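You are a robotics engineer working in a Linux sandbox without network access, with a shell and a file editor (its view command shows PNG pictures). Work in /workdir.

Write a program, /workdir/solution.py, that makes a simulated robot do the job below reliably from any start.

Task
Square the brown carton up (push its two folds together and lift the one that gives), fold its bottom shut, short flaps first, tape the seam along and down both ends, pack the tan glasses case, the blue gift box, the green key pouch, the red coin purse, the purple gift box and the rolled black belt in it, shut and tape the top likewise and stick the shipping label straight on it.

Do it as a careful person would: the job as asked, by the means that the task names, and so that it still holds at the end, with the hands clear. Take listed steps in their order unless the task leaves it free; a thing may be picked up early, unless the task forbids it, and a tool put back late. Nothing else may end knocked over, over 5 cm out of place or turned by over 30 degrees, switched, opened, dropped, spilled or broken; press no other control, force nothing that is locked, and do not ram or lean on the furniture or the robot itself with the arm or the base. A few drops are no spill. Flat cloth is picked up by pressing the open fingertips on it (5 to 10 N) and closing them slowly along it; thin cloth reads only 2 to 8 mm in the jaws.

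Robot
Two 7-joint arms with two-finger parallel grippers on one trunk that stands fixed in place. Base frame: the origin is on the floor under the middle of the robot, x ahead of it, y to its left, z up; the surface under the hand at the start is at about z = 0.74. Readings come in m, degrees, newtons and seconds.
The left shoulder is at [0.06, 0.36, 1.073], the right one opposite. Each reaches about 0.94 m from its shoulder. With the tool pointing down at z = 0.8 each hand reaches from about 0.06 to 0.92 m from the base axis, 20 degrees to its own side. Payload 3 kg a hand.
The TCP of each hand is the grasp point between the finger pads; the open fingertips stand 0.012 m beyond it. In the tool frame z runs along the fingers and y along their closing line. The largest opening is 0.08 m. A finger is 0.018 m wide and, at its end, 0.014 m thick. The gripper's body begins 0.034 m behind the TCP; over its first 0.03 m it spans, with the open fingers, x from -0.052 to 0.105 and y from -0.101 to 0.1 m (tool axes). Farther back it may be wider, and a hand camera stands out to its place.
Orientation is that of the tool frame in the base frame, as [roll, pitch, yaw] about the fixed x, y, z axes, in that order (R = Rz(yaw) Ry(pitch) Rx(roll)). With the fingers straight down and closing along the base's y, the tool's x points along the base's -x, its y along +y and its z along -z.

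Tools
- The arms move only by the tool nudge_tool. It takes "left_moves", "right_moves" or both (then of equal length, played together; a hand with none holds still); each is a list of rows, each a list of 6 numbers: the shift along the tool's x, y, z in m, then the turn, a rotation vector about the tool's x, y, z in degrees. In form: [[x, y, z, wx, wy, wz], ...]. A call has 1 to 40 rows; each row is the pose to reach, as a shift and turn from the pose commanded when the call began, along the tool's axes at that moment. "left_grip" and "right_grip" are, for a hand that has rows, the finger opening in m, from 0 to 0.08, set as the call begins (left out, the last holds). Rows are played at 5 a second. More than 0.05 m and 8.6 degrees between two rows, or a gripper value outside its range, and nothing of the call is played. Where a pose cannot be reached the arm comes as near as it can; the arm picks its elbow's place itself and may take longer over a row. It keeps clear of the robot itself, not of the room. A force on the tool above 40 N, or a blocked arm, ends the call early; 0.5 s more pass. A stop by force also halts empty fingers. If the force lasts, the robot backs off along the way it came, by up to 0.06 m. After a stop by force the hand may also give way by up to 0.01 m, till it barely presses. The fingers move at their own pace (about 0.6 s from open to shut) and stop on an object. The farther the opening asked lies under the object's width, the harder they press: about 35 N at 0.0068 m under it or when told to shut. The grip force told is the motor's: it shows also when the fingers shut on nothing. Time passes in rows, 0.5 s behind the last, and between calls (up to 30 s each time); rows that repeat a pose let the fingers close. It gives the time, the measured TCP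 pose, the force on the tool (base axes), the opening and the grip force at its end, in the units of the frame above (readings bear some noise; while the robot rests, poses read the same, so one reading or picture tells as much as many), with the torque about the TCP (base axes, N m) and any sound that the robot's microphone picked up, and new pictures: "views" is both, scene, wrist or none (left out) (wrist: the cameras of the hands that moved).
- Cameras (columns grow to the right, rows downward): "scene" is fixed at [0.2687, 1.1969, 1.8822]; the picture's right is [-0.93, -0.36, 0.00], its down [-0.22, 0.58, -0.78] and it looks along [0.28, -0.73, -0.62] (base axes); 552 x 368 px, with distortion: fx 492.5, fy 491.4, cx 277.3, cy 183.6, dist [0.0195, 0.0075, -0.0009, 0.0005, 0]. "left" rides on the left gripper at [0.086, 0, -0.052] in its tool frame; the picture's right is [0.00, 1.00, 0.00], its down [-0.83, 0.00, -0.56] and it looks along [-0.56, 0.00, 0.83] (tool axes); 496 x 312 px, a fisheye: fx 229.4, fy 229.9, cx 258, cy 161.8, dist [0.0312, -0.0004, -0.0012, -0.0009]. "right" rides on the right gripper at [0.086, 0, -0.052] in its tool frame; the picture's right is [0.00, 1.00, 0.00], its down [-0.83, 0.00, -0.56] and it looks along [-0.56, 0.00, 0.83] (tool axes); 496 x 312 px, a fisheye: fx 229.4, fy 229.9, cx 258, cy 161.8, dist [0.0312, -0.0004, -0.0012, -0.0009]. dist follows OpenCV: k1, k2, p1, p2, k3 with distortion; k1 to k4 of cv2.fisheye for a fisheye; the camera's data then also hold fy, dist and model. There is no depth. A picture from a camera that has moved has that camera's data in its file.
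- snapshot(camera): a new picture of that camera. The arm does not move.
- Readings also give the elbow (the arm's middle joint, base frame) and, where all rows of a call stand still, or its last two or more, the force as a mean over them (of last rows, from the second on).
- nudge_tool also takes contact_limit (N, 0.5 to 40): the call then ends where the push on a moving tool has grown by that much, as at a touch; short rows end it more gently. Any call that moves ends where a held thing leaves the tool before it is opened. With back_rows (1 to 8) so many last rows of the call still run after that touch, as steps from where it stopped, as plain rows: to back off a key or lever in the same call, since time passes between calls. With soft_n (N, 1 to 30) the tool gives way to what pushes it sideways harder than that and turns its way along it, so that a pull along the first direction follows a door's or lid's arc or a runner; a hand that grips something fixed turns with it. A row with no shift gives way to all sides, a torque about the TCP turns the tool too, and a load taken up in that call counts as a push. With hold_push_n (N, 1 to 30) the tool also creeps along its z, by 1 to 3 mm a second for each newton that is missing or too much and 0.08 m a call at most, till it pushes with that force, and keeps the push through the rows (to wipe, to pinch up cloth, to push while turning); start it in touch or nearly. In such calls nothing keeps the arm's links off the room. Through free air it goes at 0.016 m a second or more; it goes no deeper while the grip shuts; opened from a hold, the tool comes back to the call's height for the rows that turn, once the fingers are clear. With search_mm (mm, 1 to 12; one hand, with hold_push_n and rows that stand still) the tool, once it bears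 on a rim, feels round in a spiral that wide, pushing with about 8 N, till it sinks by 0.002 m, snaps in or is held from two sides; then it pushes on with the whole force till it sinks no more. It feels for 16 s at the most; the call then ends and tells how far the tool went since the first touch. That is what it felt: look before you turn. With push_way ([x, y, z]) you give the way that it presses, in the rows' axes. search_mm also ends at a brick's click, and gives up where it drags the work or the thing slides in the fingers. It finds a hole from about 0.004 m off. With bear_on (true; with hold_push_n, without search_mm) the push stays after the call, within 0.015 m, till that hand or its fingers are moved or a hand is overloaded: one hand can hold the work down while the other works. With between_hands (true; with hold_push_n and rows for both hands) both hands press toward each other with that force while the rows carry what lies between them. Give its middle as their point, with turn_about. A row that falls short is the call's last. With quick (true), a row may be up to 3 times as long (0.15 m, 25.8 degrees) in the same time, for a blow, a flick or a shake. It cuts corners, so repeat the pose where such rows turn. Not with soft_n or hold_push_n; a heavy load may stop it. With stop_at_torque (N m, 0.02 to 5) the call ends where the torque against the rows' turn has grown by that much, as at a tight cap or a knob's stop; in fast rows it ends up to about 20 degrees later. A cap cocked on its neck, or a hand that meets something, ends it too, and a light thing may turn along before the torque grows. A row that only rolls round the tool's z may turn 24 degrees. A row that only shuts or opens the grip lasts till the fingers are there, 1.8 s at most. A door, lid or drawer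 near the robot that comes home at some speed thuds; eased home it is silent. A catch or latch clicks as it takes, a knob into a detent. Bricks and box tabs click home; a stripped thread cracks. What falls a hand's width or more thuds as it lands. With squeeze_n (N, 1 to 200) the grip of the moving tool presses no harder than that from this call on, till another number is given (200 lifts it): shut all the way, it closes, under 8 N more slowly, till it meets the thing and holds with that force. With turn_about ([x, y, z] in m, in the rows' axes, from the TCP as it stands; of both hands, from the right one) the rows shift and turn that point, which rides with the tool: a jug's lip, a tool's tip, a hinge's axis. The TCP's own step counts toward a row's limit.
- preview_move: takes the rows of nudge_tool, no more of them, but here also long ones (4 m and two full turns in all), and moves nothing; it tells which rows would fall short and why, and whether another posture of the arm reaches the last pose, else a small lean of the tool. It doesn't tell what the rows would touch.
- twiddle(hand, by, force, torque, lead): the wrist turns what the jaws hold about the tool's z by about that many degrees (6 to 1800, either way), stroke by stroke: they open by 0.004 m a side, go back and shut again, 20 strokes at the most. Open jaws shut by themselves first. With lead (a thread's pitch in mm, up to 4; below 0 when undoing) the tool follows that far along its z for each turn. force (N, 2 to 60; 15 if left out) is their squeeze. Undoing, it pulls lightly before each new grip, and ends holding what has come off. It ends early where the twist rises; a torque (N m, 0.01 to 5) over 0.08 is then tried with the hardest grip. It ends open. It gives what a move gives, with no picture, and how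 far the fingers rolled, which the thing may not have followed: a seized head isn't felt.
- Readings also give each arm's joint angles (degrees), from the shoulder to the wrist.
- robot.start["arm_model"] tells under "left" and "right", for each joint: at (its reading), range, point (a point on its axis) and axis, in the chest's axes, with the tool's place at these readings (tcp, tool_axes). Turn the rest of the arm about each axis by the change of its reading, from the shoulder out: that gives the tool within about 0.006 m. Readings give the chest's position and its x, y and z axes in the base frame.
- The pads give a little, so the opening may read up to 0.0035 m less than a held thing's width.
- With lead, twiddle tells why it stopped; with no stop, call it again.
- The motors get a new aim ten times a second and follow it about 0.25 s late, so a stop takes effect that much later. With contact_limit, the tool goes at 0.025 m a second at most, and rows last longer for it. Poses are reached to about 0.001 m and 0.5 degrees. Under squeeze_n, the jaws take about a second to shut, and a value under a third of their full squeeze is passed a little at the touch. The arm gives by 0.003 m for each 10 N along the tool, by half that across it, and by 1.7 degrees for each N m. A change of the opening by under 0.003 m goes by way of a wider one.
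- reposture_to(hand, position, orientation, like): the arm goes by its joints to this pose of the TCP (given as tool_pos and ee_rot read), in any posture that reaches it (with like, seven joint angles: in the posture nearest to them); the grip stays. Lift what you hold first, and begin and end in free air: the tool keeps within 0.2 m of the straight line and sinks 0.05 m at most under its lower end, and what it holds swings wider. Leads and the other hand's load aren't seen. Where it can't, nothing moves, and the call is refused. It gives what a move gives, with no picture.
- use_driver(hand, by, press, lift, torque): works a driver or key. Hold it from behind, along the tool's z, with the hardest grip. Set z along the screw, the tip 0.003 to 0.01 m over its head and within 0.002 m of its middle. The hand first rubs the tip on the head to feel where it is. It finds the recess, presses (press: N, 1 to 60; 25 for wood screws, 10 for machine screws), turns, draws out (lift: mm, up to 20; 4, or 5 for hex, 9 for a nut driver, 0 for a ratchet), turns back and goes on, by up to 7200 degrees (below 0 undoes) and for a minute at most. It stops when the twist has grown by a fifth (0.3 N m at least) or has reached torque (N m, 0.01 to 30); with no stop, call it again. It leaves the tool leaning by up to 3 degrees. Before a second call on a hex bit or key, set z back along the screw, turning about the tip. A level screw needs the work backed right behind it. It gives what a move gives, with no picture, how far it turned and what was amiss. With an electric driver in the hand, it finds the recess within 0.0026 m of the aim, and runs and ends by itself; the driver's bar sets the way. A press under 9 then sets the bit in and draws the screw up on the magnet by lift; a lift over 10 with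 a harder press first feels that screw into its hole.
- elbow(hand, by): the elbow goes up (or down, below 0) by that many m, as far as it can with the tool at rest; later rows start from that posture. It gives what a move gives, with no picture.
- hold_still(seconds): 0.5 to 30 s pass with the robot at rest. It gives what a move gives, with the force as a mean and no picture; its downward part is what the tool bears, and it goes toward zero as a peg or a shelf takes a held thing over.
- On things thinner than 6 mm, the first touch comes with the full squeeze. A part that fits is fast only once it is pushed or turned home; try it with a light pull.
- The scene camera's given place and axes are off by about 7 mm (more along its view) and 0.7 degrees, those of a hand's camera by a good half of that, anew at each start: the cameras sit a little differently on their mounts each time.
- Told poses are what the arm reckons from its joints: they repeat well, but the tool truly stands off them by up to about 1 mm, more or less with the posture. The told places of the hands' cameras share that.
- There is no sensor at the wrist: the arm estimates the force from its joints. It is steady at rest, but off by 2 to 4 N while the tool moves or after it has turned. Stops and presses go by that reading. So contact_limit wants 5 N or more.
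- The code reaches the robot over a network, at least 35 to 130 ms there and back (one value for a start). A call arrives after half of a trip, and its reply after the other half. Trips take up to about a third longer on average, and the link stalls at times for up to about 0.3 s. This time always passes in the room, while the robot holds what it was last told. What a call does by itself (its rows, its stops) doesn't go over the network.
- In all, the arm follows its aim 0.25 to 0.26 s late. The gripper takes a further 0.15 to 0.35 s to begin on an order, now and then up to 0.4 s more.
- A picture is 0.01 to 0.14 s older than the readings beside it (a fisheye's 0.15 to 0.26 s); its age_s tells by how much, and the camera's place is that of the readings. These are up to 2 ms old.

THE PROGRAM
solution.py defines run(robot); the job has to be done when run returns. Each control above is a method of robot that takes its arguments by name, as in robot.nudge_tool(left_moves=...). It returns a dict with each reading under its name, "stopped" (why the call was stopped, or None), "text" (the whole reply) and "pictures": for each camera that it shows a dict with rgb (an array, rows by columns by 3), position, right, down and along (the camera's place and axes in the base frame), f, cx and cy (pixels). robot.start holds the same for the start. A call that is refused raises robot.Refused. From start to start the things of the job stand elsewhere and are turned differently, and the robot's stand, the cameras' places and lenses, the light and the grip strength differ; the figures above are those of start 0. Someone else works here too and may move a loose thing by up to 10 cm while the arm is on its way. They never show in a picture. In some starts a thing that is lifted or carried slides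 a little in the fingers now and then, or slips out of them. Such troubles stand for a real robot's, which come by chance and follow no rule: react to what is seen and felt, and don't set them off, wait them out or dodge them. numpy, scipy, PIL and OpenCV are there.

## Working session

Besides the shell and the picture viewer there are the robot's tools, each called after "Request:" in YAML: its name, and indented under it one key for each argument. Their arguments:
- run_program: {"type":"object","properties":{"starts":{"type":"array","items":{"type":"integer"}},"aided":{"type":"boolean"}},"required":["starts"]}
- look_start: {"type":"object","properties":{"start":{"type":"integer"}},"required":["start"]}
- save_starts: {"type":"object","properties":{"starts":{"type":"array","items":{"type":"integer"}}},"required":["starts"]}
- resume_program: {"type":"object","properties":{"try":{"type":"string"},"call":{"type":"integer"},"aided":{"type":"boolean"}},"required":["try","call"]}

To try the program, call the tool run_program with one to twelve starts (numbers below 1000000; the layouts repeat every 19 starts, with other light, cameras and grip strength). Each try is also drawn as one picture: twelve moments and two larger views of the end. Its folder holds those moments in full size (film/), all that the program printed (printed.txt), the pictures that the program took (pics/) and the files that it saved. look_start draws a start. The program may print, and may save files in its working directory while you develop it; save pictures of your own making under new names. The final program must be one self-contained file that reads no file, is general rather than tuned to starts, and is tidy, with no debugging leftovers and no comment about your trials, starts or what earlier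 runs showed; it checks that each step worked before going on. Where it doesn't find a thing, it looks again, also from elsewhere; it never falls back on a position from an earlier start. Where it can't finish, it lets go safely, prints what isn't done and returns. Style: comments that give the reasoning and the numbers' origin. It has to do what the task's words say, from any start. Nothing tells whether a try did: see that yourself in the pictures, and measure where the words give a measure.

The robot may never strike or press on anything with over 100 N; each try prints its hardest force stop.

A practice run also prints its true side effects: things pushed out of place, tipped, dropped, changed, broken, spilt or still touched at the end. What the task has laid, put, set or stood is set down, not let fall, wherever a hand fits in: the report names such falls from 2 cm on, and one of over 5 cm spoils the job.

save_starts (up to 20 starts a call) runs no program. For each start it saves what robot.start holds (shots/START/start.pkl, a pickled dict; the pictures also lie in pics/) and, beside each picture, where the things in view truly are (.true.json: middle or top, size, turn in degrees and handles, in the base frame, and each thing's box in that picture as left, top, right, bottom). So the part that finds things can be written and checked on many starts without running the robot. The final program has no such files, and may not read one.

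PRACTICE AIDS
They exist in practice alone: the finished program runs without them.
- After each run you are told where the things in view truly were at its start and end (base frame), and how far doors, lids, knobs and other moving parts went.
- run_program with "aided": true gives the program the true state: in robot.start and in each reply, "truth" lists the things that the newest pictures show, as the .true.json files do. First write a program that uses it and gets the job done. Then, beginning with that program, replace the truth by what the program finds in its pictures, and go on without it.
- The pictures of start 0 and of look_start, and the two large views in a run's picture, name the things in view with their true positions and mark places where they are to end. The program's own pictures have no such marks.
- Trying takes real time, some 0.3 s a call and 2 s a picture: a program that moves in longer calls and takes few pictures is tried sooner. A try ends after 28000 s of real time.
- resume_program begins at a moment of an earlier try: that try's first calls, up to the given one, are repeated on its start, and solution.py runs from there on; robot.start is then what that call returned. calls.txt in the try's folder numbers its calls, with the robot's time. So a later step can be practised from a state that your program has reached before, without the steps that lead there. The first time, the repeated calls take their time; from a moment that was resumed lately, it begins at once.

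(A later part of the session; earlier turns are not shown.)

```bash
cd /workdir && cat src/f_plan.py src/g_bench.py
```

```text
# ---------------------------------------------------------------------------- planning

class Solid:
    """The room that a thing takes, as blocks (x0, x1, y0, y1, z0, z1, radius of the upright edges)."""

    def __init__(self, *blocks):
        blocks = np.array(blocks, float)
        self.centres = (blocks[:, 0:6:2] + blocks[:, 1:6:2]) / 2
        self.halves = (blocks[:, 1:6:2] - blocks[:, 0:6:2]) / 2
        self.radii = blocks[:, 6]
        rims = []
        for centre, half, radius in zip(self.centres, self.halves, self.radii):
            ring = rounded(*2 * half[:2], radius + 1e-6)
            for a, b in zip(ring, np.roll(ring, 1, 0)):
                count = int(np.linalg.norm(b - a) / 0.012 + 0.9)
                rims += [centre + np.r_[a + (b - a) * i / count, 0] for i in range(count)]
        self.rim = np.array(rims)

    def distance(self, place, points):
        beyond = abs(apply(inverse(place), points)[:, None] - self.centres) - self.halves
        flat = beyond[..., :2] + self.radii[:, None]
        flat = np.linalg.norm(np.maximum(flat, 0), axis=2) + np.minimum(flat.max(2), 0) - self.radii
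        both = np.stack([flat, beyond[..., 2]], 2)
        return (np.linalg.norm(np.maximum(both, 0), axis=2) + np.minimum(both.max(2), 0)).min()


def centred(half_x, half_y, z0, z1, radius=0.0):
    return -half_x, half_x, -half_y, half_y, z0, z1, radius


SOLIDS = {
    GUN: Solid((-0.122, 0.008, -0.011, 0.011, 0, 0.045, 0), (0.016, 0.126, -0.029, 0.081, 0, 0.058, 0.055),
               (0.098, 0.188, -0.047, 0.01, 0, 0.056, 0.012), (-0.022, 0.038, 0.03, 0.047, 0, 0.008, 0)),
    LABEL: Solid((-0.034, 0.086, -0.06, 0.06, 0, FEEDER_HEIGHT, 0), (-0.057, 0, -0.038, 0.038, 0.073, 0.076, 0)),
    **{name: Solid(centred(item.length / 2, item.width / 2, 0, item.height, item.width / 2 * item.round))
       for name, item in ITEMS.items()}}
FLAT_SOLID = Solid(centred(FLAP_END, FOLD, 0, 0.014))
SQUARING_ROOM = Solid(centred(FLAP_END, FOLD, 0, 0.05), centred(0.04, FOLD + 0.03, 0, 0.05))
ELBOW_ROOM = Solid(centred(0.07, 0.07, 0, 0.05, 0.07))      # round an item that a hand is to get at
TURNING_RADIUS = np.hypot(END, FLANK)
TURNING_ROOM = Solid(centred(TURNING_RADIUS, TURNING_RADIUS, 0, 0.05, TURNING_RADIUS))

# The height of the walls' middle: on the open top flaps, and on the shut bottom.
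ON_FLAPS, ON_BOTTOM = FLAP_END, LONG_CREASE + 0.001
FLOOR = 2 * BOARD
SPREAD = -33                # flaps that were bent out by 70 degrees rest here


def standing(middle, short=None, long=None):
    """The shape and the solid of the standing carton, for these angles of its upper flaps."""
    top = middle + LONG_CREASE
    blocks = [centred(END, FLANK, 0, top + (BOARD if long is None else FLAP))]
    if long == SPREAD:
        blocks.append(centred(LENGTH / 2, FLANK + 0.05, top + 0.03, top + 0.075))
    if short == SPREAD:
        blocks.append(centred(END + 0.05, WIDTH / 2, top + 0.03, top + 0.075))
    return box_shape(middle, short, long), Solid(*blocks)


def lying(angle):
    return tube_shape(angle), Solid(centred(FLAP_END, END + 0.02, 0, 2 * FLANK))


def clearance(points, obstacles):
    """The least distance of the points from the (solid, pose) pairs."""
    return min([solid.distance(place, points) for solid, place in obstacles], default=1.0)


def gap(solid, place, obstacles):
    """The least distance of a solid from the obstacles; below 0 where one is in the other."""
    return min([min(other.distance(there, apply(place, solid.rim)), solid.distance(place, apply(there, other.rim)))
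                for other, there in obstacles], default=1.0)


def swept(poses, points):
    return np.vstack([apply(tool, points) for tool in poses])


def things(places, names):
    return [(SOLIDS[name], places[name]) for name in names if name in places]


def station_at(y):
    """Where the carton is taped. Only near this line can the right arm both reach the far wall with
    the gun upright and fold up enough for the near one; it follows from the arm's joint ranges."""
    left = max(y, 0)
    return level(0.645 - 0.15 * left, y, -12 + 35 * left)


def across(station):
    """The carton at the station with its seam along y, for the short flaps and for packing."""
    return level(*station[:2, 3], -90)


def plan_station(places):
    """The station nearest the middle with room to turn the carton over and to reach gun and label."""
    fixed, options = things(places, (GUN, LABEL)), []
    fetching = swept([places[GUN] @ pose((0, 0, GUN_GRIP_HEIGHT), DOWN),
                      places[LABEL] @ pinching_tab(30, z=FEEDER_HEIGHT),
                      places[LABEL] @ pinching_tab(30, -0.12, FEEDER_HEIGHT)], hand_points(0.05))
    for y in np.arange(-0.08, 0.165, 0.01):
        station = station_at(y)
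        clamps = [station @ shift(z=ON_BOTTOM) @ clamping(hand, FLANK + room, 0.01, 0, 30)
                  for hand in HANDS for room in (0, 0.02)]
        room = min(gap(TURNING_ROOM, station, fixed), clearance(swept(clamps, hand_points(0.07)), fixed),
                   standing(ON_FLAPS)[1].distance(station, fetching))
        crowd = sum(gap(TURNING_ROOM, station, [item]) < 0.015 for item in things(places, ITEMS))
        options.append((abs(y) + 0.05 * crowd + 20 * max(0, 0.02 - room), y))
    return station_at(min(options)[1])


def plan_drag(places):
    """A way for the flat carton to a place near the table's edge with room for the fingers at both folds.

    The gun and the feeder must not be touched; items cost extra, as they have to be moved first.
    """
    start, fixed, loose = places[CARTON], things(places, (GUN, LABEL)), things(places, ITEMS)
    hands = np.vstack([swept([pushing_left_fold(2, -0.01)], hand_points(0.04)),
                       swept([lifting_right_fold(2, -0.01)], hand_points(0.08)),
                       swept([shift(z=FLANK) @ clamping(hand, END + 0.025, 0.05, -55) for hand in HANDS],
                             hand_points(0.035))])
    goals = []
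    for y, yaw in product(start[1, 3] + np.arange(-0.08, 0.085, 0.01), range(-15, 16, 5)):
        goal = level(0.615, y, yaw)
        room = min(gap(SQUARING_ROOM, goal, fixed), clearance(apply(goal, hands), fixed))
        crowd = sum(gap(SQUARING_ROOM, goal, [item]) < 0.01 for item in loose)
        goals.append((0.3 * abs(y - start[1, 3]) + 0.002 * abs(yaw) + 0.05 * crowd + 20 * max(0, 0.015 - room), goal))
    goal = min(goals, key=lambda option: option[0])[1]
    ways = []
    for dx, dy, share in product((0, 0.03), np.arange(-0.03, 0.035, 0.01), (0, 0.5, 1)):
        via = pose(between(start, goal, 0.5)[:3, 3] + [dx, dy, 0], between(start, goal, share)[:3, :3])
        way = subdivide([start, via, goal], 0.015, 4)
        squeeze = max(0.006 - gap(FLAT_SOLID, place, fixed) for place in way)
        crowd = sum(gap(*item, [(FLAT_SOLID, place) for place in way]) < 0.003 for item in loose)
        ways.append((dx + abs(dy) + 0.02 * abs(share - 0.5) + 0.05 * crowd + 30 * max(0, squeeze), way))
    return min(ways, key=lambda option: option[0])[1]


APPROACH = shift(z=-0.07)       # from here the hand camera looks straight at what is to be gripped
JAW_ROOM = 0.018                # the fingers open this much wider than the thing


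def can_work(hand, tool, opening, obstacles):
    """Whether the hand can come to this pose, with 6 mm to spare all round."""
    flange = tool[:3, 3] - WRIST_TO_TCP * tool[:3, 2] - SHOULDER[hand]
    along = flange @ tool[:3, 2]
    if np.hypot(along, np.sqrt(flange @ flange - along ** 2) - 0.088) > 0.713:     # upper arm and forearm
        return False
    points = swept([tool, tool @ shift(z=-0.03), tool @ APPROACH], hand_points(opening))
    if points[:, 2].min() < TABLE + 0.002 or clearance(points, obstacles) < 0.006:
        return False
    postures = from_park(hand, [tool @ APPROACH, tool])
    return bool(postures) and clearance(arm_points(hand, postures[-1]), obstacles) > ARM_RADIUS


def hands_for(place):
    """The hands that may reach a place, the nearer first."""
    return sorted((hand for hand in HANDS if SIDE[hand] * place[1, 3] > -0.2),
                  key=lambda hand: -SIDE[hand] * place[1, 3])


def turns_for(place, spacing):
    """The ways the hand can be turned on a thing, those with the camera toward the robot first."""
    return sorted(range(0, 360, spacing), key=lambda turn: -(place @ level(0, 0, turn, 0))[0, 0])


class Hold(NamedTuple):
    """A hand on an item: the tool in the item's frame, the fingers' opening before they take hold,
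    and the width that they then shut on (0 where they only press on its top)."""
    hand: str
    tool: np.ndarray
    opening: float
    width: float = 0.0

    def works(self, place, obstacles):
        return can_work(self.hand, place @ self.tool, self.opening, obstacles)


def packing_hold(name, place, obstacles):
    """A grasp with which the item can go straight into the carton, or None."""
    item = ITEMS[name]
    holds = (Hold(hand, grasping(item, turn), item.width + JAW_ROOM, item.width)
             for hand, turn in product(hands_for(place), turns_for(place, 15 if item.round else 180)))
    return next((hold for hold in holds if hold.works(place, obstacles)), None)


def carrying_holds(name, place):
    """Grasps that only have to move the item, the most upright first."""
    item = ITEMS[name]
    spacing = 30 if item.round else 90 if item.length < 0.072 else 180
    for lean, hand, turn in product((0, 10, -10, 20, -20, 30, 38), hands_for(place), turns_for(place, spacing)):
        width = item.length if turn % 180 else item.width
        yield Hold(hand, grasping(item, turn, lean, 0), min(0.08, width + JAW_ROOM), width)


def sliding_holds(name, place):
    """Fingertips on the middle of the item's top. A leaning hand reaches up to 0.1 m farther."""
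    tips = prism(rectangle(-FINGER_HALF_WIDTH, FINGER_HALF_WIDTH, -0.016, 0.016), TIP, TIP)[0]
    leans = [(0, 0), *product((15, 25, 33, 40, 46), range(0, 360, 20))]
    for (lean, toward), hand, turn in product(leans, hands_for(place), turns_for(np.eye(4), 15)):
        rotation = rot(Z, toward) @ rot(Y, lean) @ rot(Z, turn) @ DOWN
        heights = tips @ rotation[2]
        lowest = tips[heights < heights.min() + 0.001].mean(0)
        yield Hold(hand, inverse(place) @ at(place[:3, 3] + ITEMS[name].height * Z, rotation, lowest), 0.004)


def plan_shift(name, place, obstacles, reserved, bare):
    """(hold, goal) that brings an item to where it can be packed from, or at least picked up; or None.

    The first of the reserved rooms is that of the open carton. Sliding is tried before carrying,
    as the fingers then need no room beside the item.
    """
    solid = SOLIDS[name]

    def on_table(spot):
        cells = np.int32((apply(spot, solid.rim)[:, :2] - [MAP_X[0], MAP_Y[0]]) / MAP_STEP)
        return bare[tuple(np.clip(cells, 0, np.array(bare.shape) - 1).T)].all()

    def ready(spot, margin):
        rim = apply(spot, solid.rim)
        return (on_table(spot) and clearance(rim, obstacles) > margin and clearance(rim, reserved) > 0.02
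                and all(packing_hold(name, shift(*error) @ spot, obstacles + reserved[:1])
                        for error in ((0.008, 0.006), (0.008, -0.006))))

    least = min(gap(solid, place, obstacles) - 0.001, 0.008)
    slides = []
    for heading in range(0, 360, 15):
        for distance in np.arange(0.01, 0.2, 0.01):
            spot = shift(distance * cos(heading), distance * sin(heading)) @ place
            if not on_table(spot) or gap(solid, spot, obstacles) < least:
                break
            slides.append(spot)
    spots = [level(x, y, yaw) for x, y, yaw in
             product(np.arange(0.58, 0.85, 0.02), place[1, 3] + np.arange(-0.4, 0.41, 0.02), range(0, 360, 30))]
    for options in (slides, spots):
        options.sort(key=lambda spot: np.dot(apart(spot, place), (1, 0.0005)))
    presses, grasps = (list(islice((hold for hold in holds(name, place) if hold.works(place, obstacles)), 4))
                       for holds in (sliding_holds, carrying_holds))

    def graspable(spot):
        return any(hold.works(spot, obstacles) and hold.works(shift(0.01) @ spot, obstacles)
                   for hold in carrying_holds(name, spot))

    for holds, goals, good in ((presses, slides, lambda spot: ready(spot, 0.03)),
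                               (grasps, spots, lambda spot: ready(spot, 0.035)),
                               (presses, slides, lambda spot: ready(spot, 0.008)),
                               ([] if grasps else presses, slides, graspable)):
        for goal in filter(good, goals if holds else []):
            for hold in holds:
                if hold.works(goal, obstacles) and (hold.width or hold.works(between(place, goal, 0.5), obstacles)):
                    return hold, goal
    return None


def plan_next_shift(name, places, carton, reserved, bare):
    """(item, hold, goal) of the next move toward freeing this item: its own, or else a neighbour's."""
    def around(*absent):
        return things(places, [other for other in SOLIDS if other not in absent]) + [carton]

    plan = plan_shift(name, places[name], around(name), reserved, bare)
    if plan:
        return name, *plan
    neighbours = [other for other in ITEMS if other in places and other != name]
    for other in sorted(neighbours, key=lambda other: apart(places[other], places[name])[0])[:2]:
        wish = plan_shift(name, places[name], around(name, other), reserved, bare)
        if wish:
            lane = [(ELBOW_ROOM, between(places[name], wish[1], share)) for share in (0, 0.5, 1)]
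            plan = plan_shift(other, places[other], around(other), reserved + lane, bare)
            if plan:
                return other, *plan
    return None


# ---------------------------------------------------------------------------- looking and travelling

def viewpoint(x, y, yaw, z=1.08):
    return pose((x, y, z), rot(Z, yaw) @ rot(Y, -8) @ DOWN)


# Pairs of poses for the left and the right hand. The first three cover the table, and with their
# different turns they calibrate the cameras; the others serve if something is not found.
SURVEY = [(viewpoint(0.55, 0.50, 0), viewpoint(0.55, -0.06, 0)),
          (viewpoint(0.55, 0.14, 0), viewpoint(0.55, -0.42, 0)),
          (viewpoint(0.72, 0.33, -100), viewpoint(0.72, -0.24, 100)),
          (viewpoint(0.68, 0.30, 60, 1.12), viewpoint(0.68, -0.20, -60, 1.12)),
          (viewpoint(0.72, 0.58, -45, 1.12), viewpoint(0.72, -0.48, 45, 1.12))]
SHAPES = {GUN: GUN_SHAPE, LABEL: LABEL_SHAPE, **{name: item.shape for name, item in ITEMS.items()}}
FOUND = 0.5         # a thing in plain view scores 0.7 to 0.95, anything else stays under this
MOVED_AT_MOST = 0.13        # someone else may move a thing by 0.1 m


def yaw_of(place):
    return np.degrees(np.arctan2(place[1, 0], place[0, 0]))


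class Bench:
    """Knows where the things on the table are, and takes the hands past them."""

    def __init__(self, robot):
        self.arms = Arms(robot)
        self.mounts = {hand: np.zeros(6) for hand in HANDS}
        self.places = {}
        self.carton_shape, self.carton_solid = FLAT_SHAPE, FLAT_SOLID
        self.bare = None

    def shape(self, name):
        return self.carton_shape if name == CARTON else SHAPES[name]

    def obstacles(self, *absent):
        carton = [(self.carton_solid, self.places[CARTON])] if CARTON in self.places else []
        return things(self.places, [name for name in SOLIDS if name not in absent]) + carton

    def route(self, hand, goal, load):
        """Up, across and down, as low as the things allow, so that a load has not far to fall."""
        start, points = self.arms.aim[hand], np.vstack([hand_points(0.08), *load])
        for height in np.arange(0.82, 1.3, 0.03):
            ends = [shift(z=max(0, height - tool[2, 3])) @ tool for tool in (start, goal)]
            way = [ends[0]] + swing(hand, self.arms.joints(hand), *ends)
            passed = swept(subdivide(way, 0.02, 10), points)
            if passed[:, 2].min() > TABLE + 0.015 and clearance(passed, self.obstacles()) > 0.018:
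                break
        return way + [goal]

    def travel(self, goals, load=(), step=0.048, turn=8.4, **options):
        """Through free air to these poses; load holds points of what is carried, in the tool frame."""
        routes = {hand: self.route(hand, goal, load) for hand, goal in goals.items()}
        self.arms.move(routes, step, turn, rest=2, **options)       # pictures are 0.26 s old
        for hand in goals:
            self.arms.settle(hand)

    def park(self, *hands):
        away = {hand: PARK[hand] for hand in hands if np.dot(apart(self.arms.aim[hand], PARK[hand]), (100, 1)) > 3}
        if away:
            self.travel(away, grip=0.08)
        for hand in hands:
            self.arms.straighten(hand)

    def look(self, *hands):
        return [View(self.arms.robot.snapshot(camera=hand)["pictures"][hand], hand,
                     self.arms.tool(hand), self.arms.opening(hand), self.mounts) for hand in hands]

    def find(self, name, views, near=None):
        """The coarse pose of a thing, anywhere or near a pose; None if it is not there."""
        if name in ITEMS:
            yaws = [0] if ITEMS[name].round else np.arange(-90, 90, 10)
        elif near is not None:
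            yaws = np.arange(-36, 37, 6)
        else:
            yaws = np.arange(-180, 180, 8) if name == GUN else np.arange(-90, 90, 5)
        place, score = search(views, self.shape(name), np.add(yaws, 0 if near is None else yaw_of(near)),
                              near, MOVED_AT_MOST, ["table"] if name in ITEMS else None)
        return place if score > FOUND else None

    def survey(self, names, calibrate=False):
        """Look over the whole table for these things, from more places until all are found."""
        views = []
        for count, poses in enumerate(SURVEY, 1):
            self.travel(dict(zip(HANDS, poses)), grip=0.08)
            views += self.look(*HANDS)
            if count < 3:
                continue
            found = {name: self.find(name, views) for name in names}
            missing = [name for name in names if found[name] is None]
            if not missing:
                places, _ = fit(views, [(self.shape(name), found[name]) for name in names], (10, 5, 2), calibrate)
                self.places.update(zip(names, places))
                return views
        raise Trouble("not seen on the table: " + ", ".join(missing))

    def map_table(self, views):
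        """Where an item may be put: seen as table, or only hidden by one of the known things."""
        table = colour_map(views, ["table"], TABLE)[0] > 0.5
        table = cv2.morphologyEx(np.uint8(table), cv2.MORPH_OPEN, np.ones((7, 7))) > 0
        rows, columns = np.flatnonzero(table.sum(1) > 60), np.flatnonzero(table.sum(0) > 40)
        top = np.zeros_like(table)
        top[rows[0] + 3:rows[-1], columns[0] + 5:columns[-1] - 5] = True       # 12 to 20 mm off the edges
        hidden = np.zeros(table.shape, np.uint8)
        for solid, place in self.obstacles():
            cells = (apply(place, solid.rim)[:, :2] - [MAP_X[0], MAP_Y[0]]) / MAP_STEP
            cv2.fillConvexPoly(hidden, cv2.convexHull(np.int32(cells[:, ::-1])), 1)
        self.bare = top & (table | (cv2.dilate(hidden, np.ones((21, 21))) > 0))
        self.bare |= cv2.dilate(hidden, np.ones((5, 5))).astype(bool) & (MAP_X >= MAP_X[rows[0]])[:, None]

    def locate(self, name, views):
        """Update a thing's place from close views. Gives how far it was off, or None if it is not seen."""
        known, shape = self.places[name], self.shape(name)
        (place,), (support,) = fit(views, [(shape, known)], (12, 5, 2))
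        if support < 0.75:
            coarse = self.find(name, views, known)
            if coarse is not None:
                (other,), (other_support,) = fit(views, [(shape, coarse)], (20, 12, 5, 2))
                if other_support > support:
                    place, support = other, other_support
        if support < FOUND:
            return None
        if name in ITEMS and ITEMS[name].round:
            place[:3, :3] = known[:3, :3]
        self.places[name] = place
        return np.dot(apart(place, known), (1, 0.001))

    def visit(self, name, viewpoints, **options):
        """Look at a thing from poses that are given in its frame, until they see it where it is thought to be."""
        for _ in range(4):
            self.travel({hand: self.places[name] @ tool for hand, tool in viewpoints.items()}, **options)
            off = self.locate(name, self.look(*viewpoints))
            if off is None:
                self.survey([name])
            elif off < 0.04:
                return
        raise Trouble(f"the {name} is not seen clearly")

    def watch_carton(self):
        """Both hands look down on the carton from its two sides, so that all its outline is in view."""
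        height = max(0.30, (self.carton_solid.centres + self.carton_solid.halves)[:, 2].max() + 0.14)
        square = inverse(self.places[CARTON]) @ level(*self.places[CARTON][:2, 3], 0)
        self.visit(CARTON, {hand: square @ pose((-0.03, 0.19 * SIDE[hand], height), rot(Z, -80 * SIDE[hand]) @ DOWN)
                            for hand in HANDS}, grip=0.08)
```

```bash
cd /workdir && cat src/h_job.py
```

```text
# ---------------------------------------------------------------------------- the job

UP = shift(z=0.07)


def both(frame, tool, values):
    """For each hand the path of tool(hand, value) in a frame."""
    return {hand: [frame @ tool(hand, value) for value in values] for hand in HANDS}


class Job(Bench):
    """The steps. Each begins with a look, so that it can be tried again after a trouble."""

    def __init__(self, robot):
        super().__init__(robot)
        self.station = None
        self.middle, self.short, self.long = ON_FLAPS, 0, 0
        self.holding = {}           # hand: the pose at which its load can be put back

    def expect(self, place, short, long):
        """The carton now stands about here, with its upper flaps at these angles."""
        self.places[CARTON], self.short, self.long = place, short, long
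        self.carton_shape, self.carton_solid = standing(self.middle, short, long)

    def short_creases(self):
        return self.places[CARTON] @ level(0, 0, 90, self.middle + SHORT_CREASE)

    def long_creases(self):
        return self.places[CARTON] @ shift(z=self.middle + LONG_CREASE)

    def press(self, hand, poses, way, force):
        """Go on through the poses until the push back along way has grown by force; gives the last one's index."""
        self.arms.move({hand: self.arms.aim[hand]})
        free = self.arms.force(hand)
        for index, tool in enumerate(poses):
            self.arms.move({hand: tool}, rest=2)
            if (self.arms.force(hand) - free) @ way > force:
                return index
        raise Trouble("the hand felt nothing where it was to press")

    # ---- making room

    def look_around(self):
        self.map_table(self.survey([CARTON, *SHAPES], calibrate=True))
        self.station = plan_station(self.places)

    def reserved(self):
        """The room for the open carton and for turning it."""
        return [(standing(ON_BOTTOM, SPREAD, SPREAD)[1], across(self.station)), (TURNING_ROOM, self.station)]

    def approach(self, name, hold):
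        """Come above an item and look at it; False if it is not where the plan was made for."""
        self.park(OTHER[hold.hand])
        self.travel({hold.hand: self.places[name] @ hold.tool @ APPROACH}, grip=0.08)
        off = self.locate(name, self.look(hold.hand))
        if off is None:
            self.survey([name])
        return off is not None and off < 0.012

    def pick(self, name, hold):
        """From above the item: grip it and lift it a little. Gives its corners in the tool frame."""
        hand, item, tool = hold.hand, ITEMS[name], self.places[name] @ hold.tool
        self.arms.move({hand: tool @ shift(z=-0.04)}, grip=hold.opening)
        if self.arms.move({hand: tool}, contact_limit=10):
            raise Trouble(f"the hand met something on its way to the {name}")
        width = self.arms.grip(hand, 0, squeeze=25)
        if abs(width - hold.width) > 0.005:
            self.arms.grip(hand, hold.opening)
            raise Trouble(f"the fingers shut to {width:.3f} m on the {name}")
        self.holding[hand] = tool
        self.arms.move({hand: [shift(z=0.01) @ tool, shift(z=0.01) @ tool @ APPROACH]})
        box = prism(rectangle(-item.length / 2, item.length / 2, -item.width / 2, item.width / 2), 0, item.height)
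        return apply(inverse(hold.tool), box)

    def put_down(self, hand, tool, opening):
        """Lower the load until it touches, for it may have slid in the fingers, and let go."""
        self.arms.move({hand: tool}, step=0.01, contact_limit=7)
        self.arms.grip(hand, opening)
        del self.holding[hand]

    def shift_item(self, name, hold, goal):
        hand, end = hold.hand, goal @ hold.tool
        if not self.approach(name, hold):
            return
        if hold.width:
            load = self.pick(name, hold)
            self.travel({hand: end @ APPROACH}, load)
            self.arms.move({hand: shift(z=0.02) @ end})
            self.put_down(hand, end, hold.opening)
        else:
            start = self.places[name] @ hold.tool
            self.arms.move({hand: shift(z=0.006) @ start}, step=0.02, grip=hold.opening, rest=2)
            self.press(hand, [shift(z=-depth) @ start for depth in np.arange(0, 0.008, 0.001)], Z, 5)
            end[2, 3] = self.arms.aim[hand][2, 3]
            self.arms.move({hand: end}, step=0.01)
        self.places[name] = goal
        self.arms.move({hand: end @ APPROACH}, rest=2)
        self.arms.grip(hand, 0.08)
        if self.locate(name, self.look(hand)) is None:
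            self.survey([name])

    def free_item(self, name, reserved, is_free):
        """Move the item, and neighbours that are in its way, until is_free(); False if that fails."""
        for _ in range(7):
            if is_free():
                return True
            plan = plan_next_shift(name, self.places, self.obstacles()[-1], reserved, self.bare)
            if plan is None:
                return False
            self.shift_item(*plan)
        return is_free()

    def clear(self, rooms):
        """Move all items out of these rooms."""
        for name in ITEMS:
            if name in self.places and not self.free_item(
                    name, self.reserved() + rooms, lambda: gap(SOLIDS[name], self.places[name], rooms) > 0.004):
                raise Trouble(f"the {name} is in the way and cannot be moved")

    def make_room(self):
        """Slide the flat carton to where the fingers fit beside both of its folds."""
        way = plan_drag(self.places)
        self.clear([(SQUARING_ROOM, way[-1]), (TURNING_ROOM, self.station)] + [(FLAT_SOLID, place) for place in way])
        planned_from = self.places[CARTON]
        self.watch_carton()
        start = self.places[CARTON]
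        if apart(start, planned_from)[0] > 0.01:
            raise Trouble("the carton has been moved")
        self.travel({hand: start @ pressing_flat(hand, -0.06) for hand in HANDS})
        # 2.5 mm into the card give about 6 N a hand; the pads hold on it better than it does on the table.
        self.arms.move(both(start, pressing_flat, (-0.008, 0.0025)), step=0.02)
        self.arms.move({hand: [place @ pressing_flat(hand, 0.0025) for place in way] for hand in HANDS})
        self.arms.move(both(way[-1], pressing_flat, [-0.06]))
        self.places[CARTON] = way[-1]
        self.watch_carton()
        if np.dot(apart(self.places[CARTON], way[-1]), (1, 0.002)) > 0.016:
            raise Trouble("the carton did not slide along")
        # What lies behind or beside the station can be reached more easily now than past the open carton.
        for name in ITEMS:
            if abs(self.places[name][1, 3] - self.station[1, 3]) < 0.3:
                self.free_item(name, self.reserved() + [(SQUARING_ROOM, self.places[CARTON])], lambda: packing_hold(
                    name, self.places[name], self.obstacles(name)[:-1] + self.reserved()[:1]))

    # ---- erecting the carton

    def square_up(self):
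        self.watch_carton()
        flat, arms = self.places[CARTON], self.arms

        def at_folds(*stages):      # a stage is the walls' angle and how far each hand aims into its fold
            return {"left": [flat @ pushing_left_fold(*stage) for stage in stages],
                    "right": [flat @ lifting_right_fold(*stage) for stage in stages]}

        self.travel({hand: UP @ path[0] for hand, path in at_folds((2, -0.009)).items()}, grip=0.08)
        arms.grip("left", 0.04)
        arms.move(at_folds((2, -0.009)), step=0.02)
        free = self.squeeze()
        # The arms give 1 mm for each newton. Once it is lifted a little, the right fold gives at 10 to 20 N.
        arms.move(at_folds((2, 0.004), (8, 0.004), (8, 0.015)), step=0.005, rest=3)
        arms.move(at_folds((14, 0.01), (20, 0.007), (25, 0.006), (30, 0.005)), step=0.008, rest=2)
        if not 2 < self.squeeze() - free < 19:      # still flat, it would be 13 mm wider and take 25 N
            arms.move(at_folds((2, 0.004), (2, -0.009)), step=0.008)
            raise Trouble("the carton's fold did not give")
        arms.move(at_folds(*[(angle, np.interp(angle, [30, 60], [0.005, 0.002])) for angle in sweep(33, 88, 2.5)]))
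        arms.move({"right": flat @ bending_walls(90, 0.003)}, step=0.003)
        arms.move({"left": [shift(0, 0.02, 0.06) @ arms.aim["left"], shift(0, 0.18, 0.22) @ arms.aim["left"]]})
        # A crease keeps about two thirds of its bend, so the walls go on to just short of their
        # limit of 135 degrees in order to rest square.
        arms.move({"right": [flat @ bending_walls(angle, 0.003) for angle in sweep(90, 131, 3)]})
        arms.wait(30)
        arms.move({"right": [flat @ bending_walls(angle, 0.001) for angle in sweep(128, 88, 3)]})
        arms.move({"right": shift(z=0.05) @ arms.aim["right"]}, step=0.01)
        self.carton_shape, self.carton_solid = lying(88)

    def stand_up(self):
        """Clamp the tube by its short walls and stand it on its top flaps at the station."""
        self.watch_carton()
        start, end = self.places[CARTON] @ shift(z=FLANK), level(*self.station[:2, 3], 0, TABLE + ON_FLAPS)

        def clamp(hand, room):      # high on the walls and rolled, to keep the gripper above the gun
            return clamping(hand, END + room, 0.05, -55)

        self.travel({hand: start @ clamp(hand, 0.03) for hand in HANDS}, grip=0.035)
        self.clamp(both(start, clamp, [-0.0035]))
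        height = TABLE + np.hypot(FLAP_END, FLANK) + 0.008
        turning = [pose(np.r_[between(start, end, s)[:2, 3], height], between(start, end, s)[:3, :3] @ rot(Y, 90 * s))
                   for s in np.linspace(0, 1, 14)]
        end = end @ pose(rotation=rot(Y, 90))
        self.arms.move({hand: [frame @ clamp(hand, -0.0035) for frame in turning + [shift(z=0.008) @ end]]
                        for hand in HANDS}, step=0.02)
        self.arms.move(both(end, clamp, [-0.0035]), step=0.004)
        self.arms.move(both(end, clamp, [0.035]), step=0.01)
        self.expect(across(self.station), 0, 0)

    def squeeze(self):
        """The force with which the hands are pushed apart."""
        return (self.arms.force("left") - self.arms.force("right"))[1] / 2

    def clamp(self, paths):
        """Close both hands on the carton and make sure that it is between them."""
        free = self.squeeze()
        self.arms.move(paths, step=0.01, rest=2)
        if self.squeeze() - free < 2.5:
            raise Trouble("the carton is not between the hands")

    def fold_short_flaps(self, angle, seconds):
        """Bend the short flaps so far and so long that they stay level, else the long ones jam on them.

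        A flap that is held for t seconds keeps about 0.52 + 0.028 ln t of its bend.
        """
        self.watch_carton()
        creases, first = self.short_creases(), self.short - 15
        self.travel({hand: UP @ creases @ folding_short(hand, first) for hand in HANDS}, grip=0.08)
        self.arms.move(both(creases, folding_short, sweep(first, 90, 8)), step=0.02)
        self.arms.move(both(creases, folding_short, sweep(90, angle, 5)), contact_limit=20)
        self.arms.wait(seconds)
        self.arms.move(both(creases, folding_short, sweep(angle - 10, 40, 10)))
        self.expect(self.places[CARTON], None, self.long)

    def turn_carton(self, on_flap_at, angle, goal):
        """Take a flap, at this angle, between the right hand's fingers and slide the carton to the goal."""
        self.watch_carton()
        start = self.places[CARTON]
        self.park("left")
        self.travel({"right": start @ on_flap_at(angle) @ shift(z=-0.06)}, grip=0.05)
        self.arms.move({"right": start @ on_flap_at(angle)})
        if not 0.001 < self.arms.grip("right", 0, squeeze=15) < 0.007:
            raise Trouble("the fingers missed the flap")
        self.arms.move({"right": [start @ on_flap_at(a) for a in sweep(angle, 0, 8)]
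                        + [between(start, goal, s) @ on_flap_at(0) for s in np.linspace(0, 1, 16)]})
        self.arms.grip("right", 0.05)
        self.arms.move({"right": UP @ self.arms.aim["right"]})
        self.places[CARTON] = goal

    def turn_for_taping(self):
        def near_long_flap(angle):
            crease = pose((0, BOARD / 2 - FLANK, self.middle + LONG_CREASE), rot(X, -angle))
            return crease @ pose((0, 0, FLAP - 0.013), rot(Z, 180) @ DOWN)

        self.turn_carton(near_long_flap, self.long, self.station)
        self.expect(self.station, None, 0)

    def fold_long_flaps(self):
        """Fold both; they spring back to about 48 degrees, and the left hand then holds them shut."""
        self.watch_carton()
        creases = self.long_creases()
        self.travel({hand: UP @ creases @ folding_long(hand, -48) for hand in HANDS}, grip=0.08)
        self.arms.move(both(creases, folding_long, sweep(-48, 0, 12)), step=0.02)
        if self.arms.move(both(creases, folding_long, sweep(0, 88, 5)), contact_limit=22):
            raise Trouble("the long flaps jam")
        self.arms.wait(10)
        self.arms.move(both(creases, folding_long, sweep(80, 20, 10)))
        self.expect(self.places[CARTON], None, 50)

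    # ---- taping

    def fetch_gun(self):
        self.visit(GUN, {"right": pose((0, 0, 0.22), DOWN)}, grip=0.08)
        tool = self.places[GUN] @ pose((0, 0, GUN_GRIP_HEIGHT), DOWN)
        self.arms.move({"right": shift(z=0.04) @ tool}, grip=0.045)
        if self.arms.move({"right": tool}, contact_limit=10):
            raise Trouble("the hand met something on its way to the tape gun")
        if abs(self.arms.grip("right", 0) - GUN_HANDLE_WIDTH) > 0.004:
            self.arms.grip("right", 0.045)
            raise Trouble("the fingers missed the tape gun's handle")
        self.holding["right"] = tool

    def handle_distance(self):
        """How far the held gun's handle is from the hand camera, by how wide it looks."""
        across_it = np.linspace((0.082, -0.04, -0.014), (0.082, 0.04, -0.014), 400)     # 38 mm below the camera
        width = 0.08 * self.look("right")[0].share(["red"], apply(self.arms.tool("right"), across_it))
        return 0.038 * GUN_HANDLE_WIDTH / max(width, 0.001)

    def return_gun(self):
        tool = self.holding["right"]
        self.travel({"right": shift(z=0.13) @ tool}, GUN_LOAD, 0.025, 6)
        self.arms.move({"right": shift(z=0.012) @ tool}, step=0.012)
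        self.put_down("right", tool, 0.045)
        self.arms.move({"right": UP @ tool})

    def tape_seam(self):
        self.watch_carton()
        top, arms = self.long_creases(), self.arms
        self.park("right")
        self.travel({"left": shift(z=0.11) @ top @ HOLD_ASTRIDE}, grip=0.08)
        arms.move({"left": top @ HOLD_ASTRIDE}, step=0.015)
        self.expect(self.places[CARTON], None, None)
        self.fetch_gun()
        ahead, reach = top[:3, 0], END + ROLLER_RADIUS
        # While the gun is level its weight nearly turns it between the pads, so it is carried gently,
        # and any turn is measured and allowed for. It comes in from the right, behind the left hand.
        lying_flat = self.handle_distance()
        arms.move({"right": shift(z=0.05) @ arms.aim["right"]}, step=0.007)
        self.travel({"right": shift(-0.02, -0.22) @ top @ taping(reach + 0.02, 0.03, 0)}, GUN_LOAD, 0.016, 5)
        droop = np.degrees((lying_flat - self.handle_distance()) / 0.082)
        print("droop", droop)
        if abs(droop) > 12:
            raise Trouble("the tape gun has turned in the fingers")

        def gun_at(x, z, lean):
            return top @ taping(x, z, lean) @ pose(rotation=rot(Y, -droop))

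        def roll(*places, step=0.005):
            arms.move({"right": [gun_at(*place) for place in places]}, step=step, turn=5)

        roll((reach + 0.016, 0.03, FAR_LEAN), (reach + 0.012, -0.055, FAR_LEAN), step=0.04)
        # The tape's end takes at about 6 N; much more would twist the gun in the fingers.
        depths = reach - np.arange(0.002, 0.026, 0.003)
        x = depths[self.press("right", [gun_at(d, -0.055, FAR_LEAN) for d in depths], ahead, 5)] - 0.002
        arms.heard.clear()
        roll((x, -0.055, FAR_LEAN), (x, -0.004, FAR_LEAN), step=0.004)
        if "rip" not in "".join(arms.heard):
            raise Trouble("no tape came off the roll on the far wall")
        # Round both edges the roller stays clear of the card, where it would catch; the tape wraps by itself.
        roll((x + 0.008, 0, FAR_LEAN), (END + 0.007, 0.007, FAR_LEAN), (END + 0.003, 0.013, FAR_LEAN),
             (END - 0.004, 0.016, FAR_LEAN), (END - 0.014, 0.018, 0), step=0.004)
        heights = np.arange(0.015, 0.002, -0.001)
        z = heights[self.press("right", [gun_at(END - 0.014, h, 0) for h in heights], Z, 6)]
        roll((0.04, z, 0), step=0.008)
        roll((0.04, z, 0))
        self.change_hold(top)
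        # The arm cannot fold up enough to keep the gun upright, so it leans more and more.
        roll((-0.05, z, -20), (-0.08, z - 0.001, -35), (-0.112, z - 0.003, -50), (-0.12, z - 0.003, -55), step=0.01)
        roll((-END - 0.004, z, -55), (-END - 0.012, 0.006, -55), (-reach - 0.005, -0.01, -55), (-reach - 0.005, -0.023, -55))
        depths = np.arange(0, 0.02, 0.002) - reach
        x = depths[self.press("right", [gun_at(d, -0.023, -55) for d in depths], -ahead, 3.5)]
        roll((x, -0.05, -55), step=0.004)
        # Standing the gun up brings its blade to the tape.
        for lean in (-45, -40, -35, -30):
            roll((x + ROLLER_RADIUS - max(ROLLER_RADIUS, 0.011 * sin(lean) + 0.0235 * cos(lean)), -0.05, lean), step=0.02)
            if "snap" in arms.heard[-1]:
                break
        roll((-reach - 0.05, -0.05, lean), step=0.012)
        arms.move({"right": shift(0, -0.2, 0.05) @ top @ taping(-reach - 0.06, -0.05, -20)})
        self.return_gun()
        arms.move({"left": UP @ arms.aim["left"]})

    def change_hold(self, top):
        """The left hand leaves the seam to the gun and holds the carton from the side."""
        self.arms.move({"left": [shift(z=0.04) @ top @ HOLD_ASTRIDE, top @ shift(0, 0.17, 0.06) @ HOLD_ASTRIDE,
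                                 top @ shift(-0.03, 0.08, 0.05) @ HOLD_ASIDE, top @ shift(z=0.02) @ HOLD_ASIDE]})
        self.arms.move({"left": top @ HOLD_ASIDE}, step=0.01)

    # ---- turning it over and opening the top

    def turn_over(self):
        """Clamp the long walls and roll the carton end over end."""
        self.watch_carton()
        start = self.places[CARTON] @ shift(z=ON_FLAPS)
        goal = level(0.665, self.station[1, 3], -5)
        high, end = shift(z=0.07) @ start, goal @ shift(z=ON_BOTTOM + 0.001)

        def below(hand, room):      # fingers pointing a little up, so that the camera clears the flaps
            return clamping(hand, FLANK + room, -0.01, -180, -12)

        def above(hand, room):      # wrists raised, so that the arms clear the table
            return clamping(hand, FLANK + room, 0.01, 0, 30)

        self.park(*HANDS)
        self.travel({hand: start @ below(hand, 0.03) for hand in HANDS}, grip=0.07)
        self.clamp(both(start, below, [-0.004]))
        self.arms.move({hand: [high @ clamping(hand, FLANK - 0.004, 0.01 * cos(roll), roll) for roll in sweep(-180, 0, 6)]
                        + [between(high, shift(z=0.08) @ end, s) @ clamping(hand, FLANK - 0.004, 0.01, 0, 30 * s)
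                           for s in np.linspace(0.2, 1, 5)] + [shift(z=0.008) @ end @ above(hand, -0.004)]
                        for hand in HANDS}, step=0.02)
        self.arms.move(both(end, above, [-0.004]), step=0.004)
        self.arms.move(both(end, above, [0.022]), step=0.01)
        self.middle = ON_BOTTOM
        self.expect(goal, 0, 0)

    def spread(self, creases, tool, opening):
        self.travel({hand: UP @ creases @ tool(hand, -9) for hand in HANDS}, grip=opening)
        self.arms.move(both(creases, tool, sweep(-9, 70, 10)))
        self.arms.move(both(creases, tool, sweep(70, 10, 10)))
        self.arms.move({hand: UP @ self.arms.aim[hand] for hand in HANDS})

    def spread_long_flaps(self):
        """Upright flaps would be in the wrist's way when the hand reaches down to the floor."""
        self.park(*HANDS)
        self.watch_carton()
        self.spread(self.long_creases(), spreading_long, 0.08)
        self.expect(self.places[CARTON], 0, SPREAD)

    def turn_for_packing(self):
        def near_short_flap(_):
            return pose((BOARD / 2 - END, 0, ON_BOTTOM + SHORT_CREASE + FLAP - 0.013), rot(Z, 90) @ DOWN)

        self.turn_carton(near_short_flap, 0, across(self.station))

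    def spread_short_flaps(self):
        self.watch_carton()
        self.spread(self.short_creases(), spreading_short, 0.06)
        self.expect(self.places[CARTON], SPREAD, SPREAD)

    # ---- packing

    def floor(self):
        return self.places[CARTON] @ level(0, 0, 90, FLOOR)

    def pack(self, name, y, level_, push_to):
        """Set the item down at y, level_ above the floor, and push it on until its near side is at push_to."""
        item = ITEMS[name]

        def hold_now():
            return packing_hold(name, self.places[name], self.obstacles(name))

        for _ in range(4):
            if not self.free_item(name, self.obstacles()[-1:], hold_now):
                raise Trouble(f"the fingers cannot get at the {name}")
            hold = hold_now()
            if self.approach(name, hold):
                break
        else:
            raise Trouble(f"the {name} is not seen clearly")
        hand, way = hold.hand, np.sign(push_to)
        load = self.pick(name, hold)
        self.travel({hand: self.floor() @ inside(0, 0.30)}, load)
        if self.locate(CARTON, self.look(hand)) is None:
            raise Trouble("the carton is not seen under the hand")
        # The gripper is nearly as long as the carton; tilting it takes the fingers farther toward an end.
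        floor, tilt = self.floor(), 12 * way
        height = level_ + item.grip_height * cos(tilt) + item.width / 2 * abs(sin(tilt))
        self.arms.move({hand: [floor @ inside(0, 0.23), floor @ inside(0, 0.14), floor @ inside(y, 0.11, tilt),
                               floor @ inside(y, height + 0.02, tilt)]}, step=0.03)
        self.put_down(hand, floor @ inside(y, height, tilt), item.width + 0.007)
        del self.places[name]
        self.arms.move({hand: floor @ inside(y, max(level_, 0) + item.height + 0.028, tilt)})
        if way:
            self.push_along(hand, floor, item.height, way, abs(push_to))
        self.arms.move({hand: [shift(z=0.04) @ self.arms.aim[hand], floor @ inside(0, 0.15), floor @ inside(0, 0.30)]})

    def push_along(self, hand, floor, height, way, distance):
        """Shut fingers go down beside the item; as they open, the back of one pushes it toward the end."""
        behind = -way * 0.026
        self.arms.move({hand: [floor @ inside(0, height + 0.028), floor @ inside(behind, height + 0.028, -15 * way)]}, grip=0)
        self.arms.move({hand: floor @ inside(behind, height + 0.002, -15 * way)}, contact_limit=8)
        upright = floor @ inside(-way * FINGER_THICKNESS, height - 0.002)
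        self.arms.move({hand: upright}, step=0.005, turn=3)
        opening = min(0.08, 2 * distance)
        end = floor @ inside(way * (distance - FINGER_THICKNESS - opening / 2), height - 0.002)
        self.arms.move({hand: [upright] * 3 + [end]}, step=0.005, grip=opening)

    # ---- the whole

    def steps(self):
        return [("look over the table", self.look_around),
                ("make room round the carton", self.make_room),
                ("square the carton up", self.square_up),
                ("stand it bottom up", self.stand_up),
                ("fold the short bottom flaps", partial(self.fold_short_flaps, 156, 20)),
                ("turn the bottom's seam to the robot", self.turn_for_taping),
                ("fold the long bottom flaps", self.fold_long_flaps),
                ("tape the bottom", self.tape_seam),
                ("turn the carton over", self.turn_over),
                ("spread the long top flaps", self.spread_long_flaps),
                ("turn the carton for packing", self.turn_for_packing),
                ("spread the short top flaps", self.spread_short_flaps),
                *[(f"pack the {entry[0]}", partial(self.pack, *entry)) for entry in PACKING],
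                ("fold the short top flaps", partial(self.fold_short_flaps, 137, 90)),
                ("turn the top's seam to the robot", self.turn_for_taping),
                ("fold the long top flaps", self.fold_long_flaps),
                ("tape the top", self.tape_seam)]


FAR_LEAN = 1
GUN_LOAD = [apply(inverse(pose((0, 0, GUN_GRIP_HEIGHT), DOWN)), SOLIDS[GUN].rim * [1, 1, k]) for k in (0, 2)]
PACKING = [(GREEN, -0.022, -BOARD, -0.068), (PURSE, -0.022, -BOARD, -0.028), (CASE, 0.022, -BOARD, 0.068),
           (PURPLE, 0.008, -BOARD, 0), (BLUE, 0.002, 0.024, 0), (BELT, 0.0, 0.046, 0)]
```

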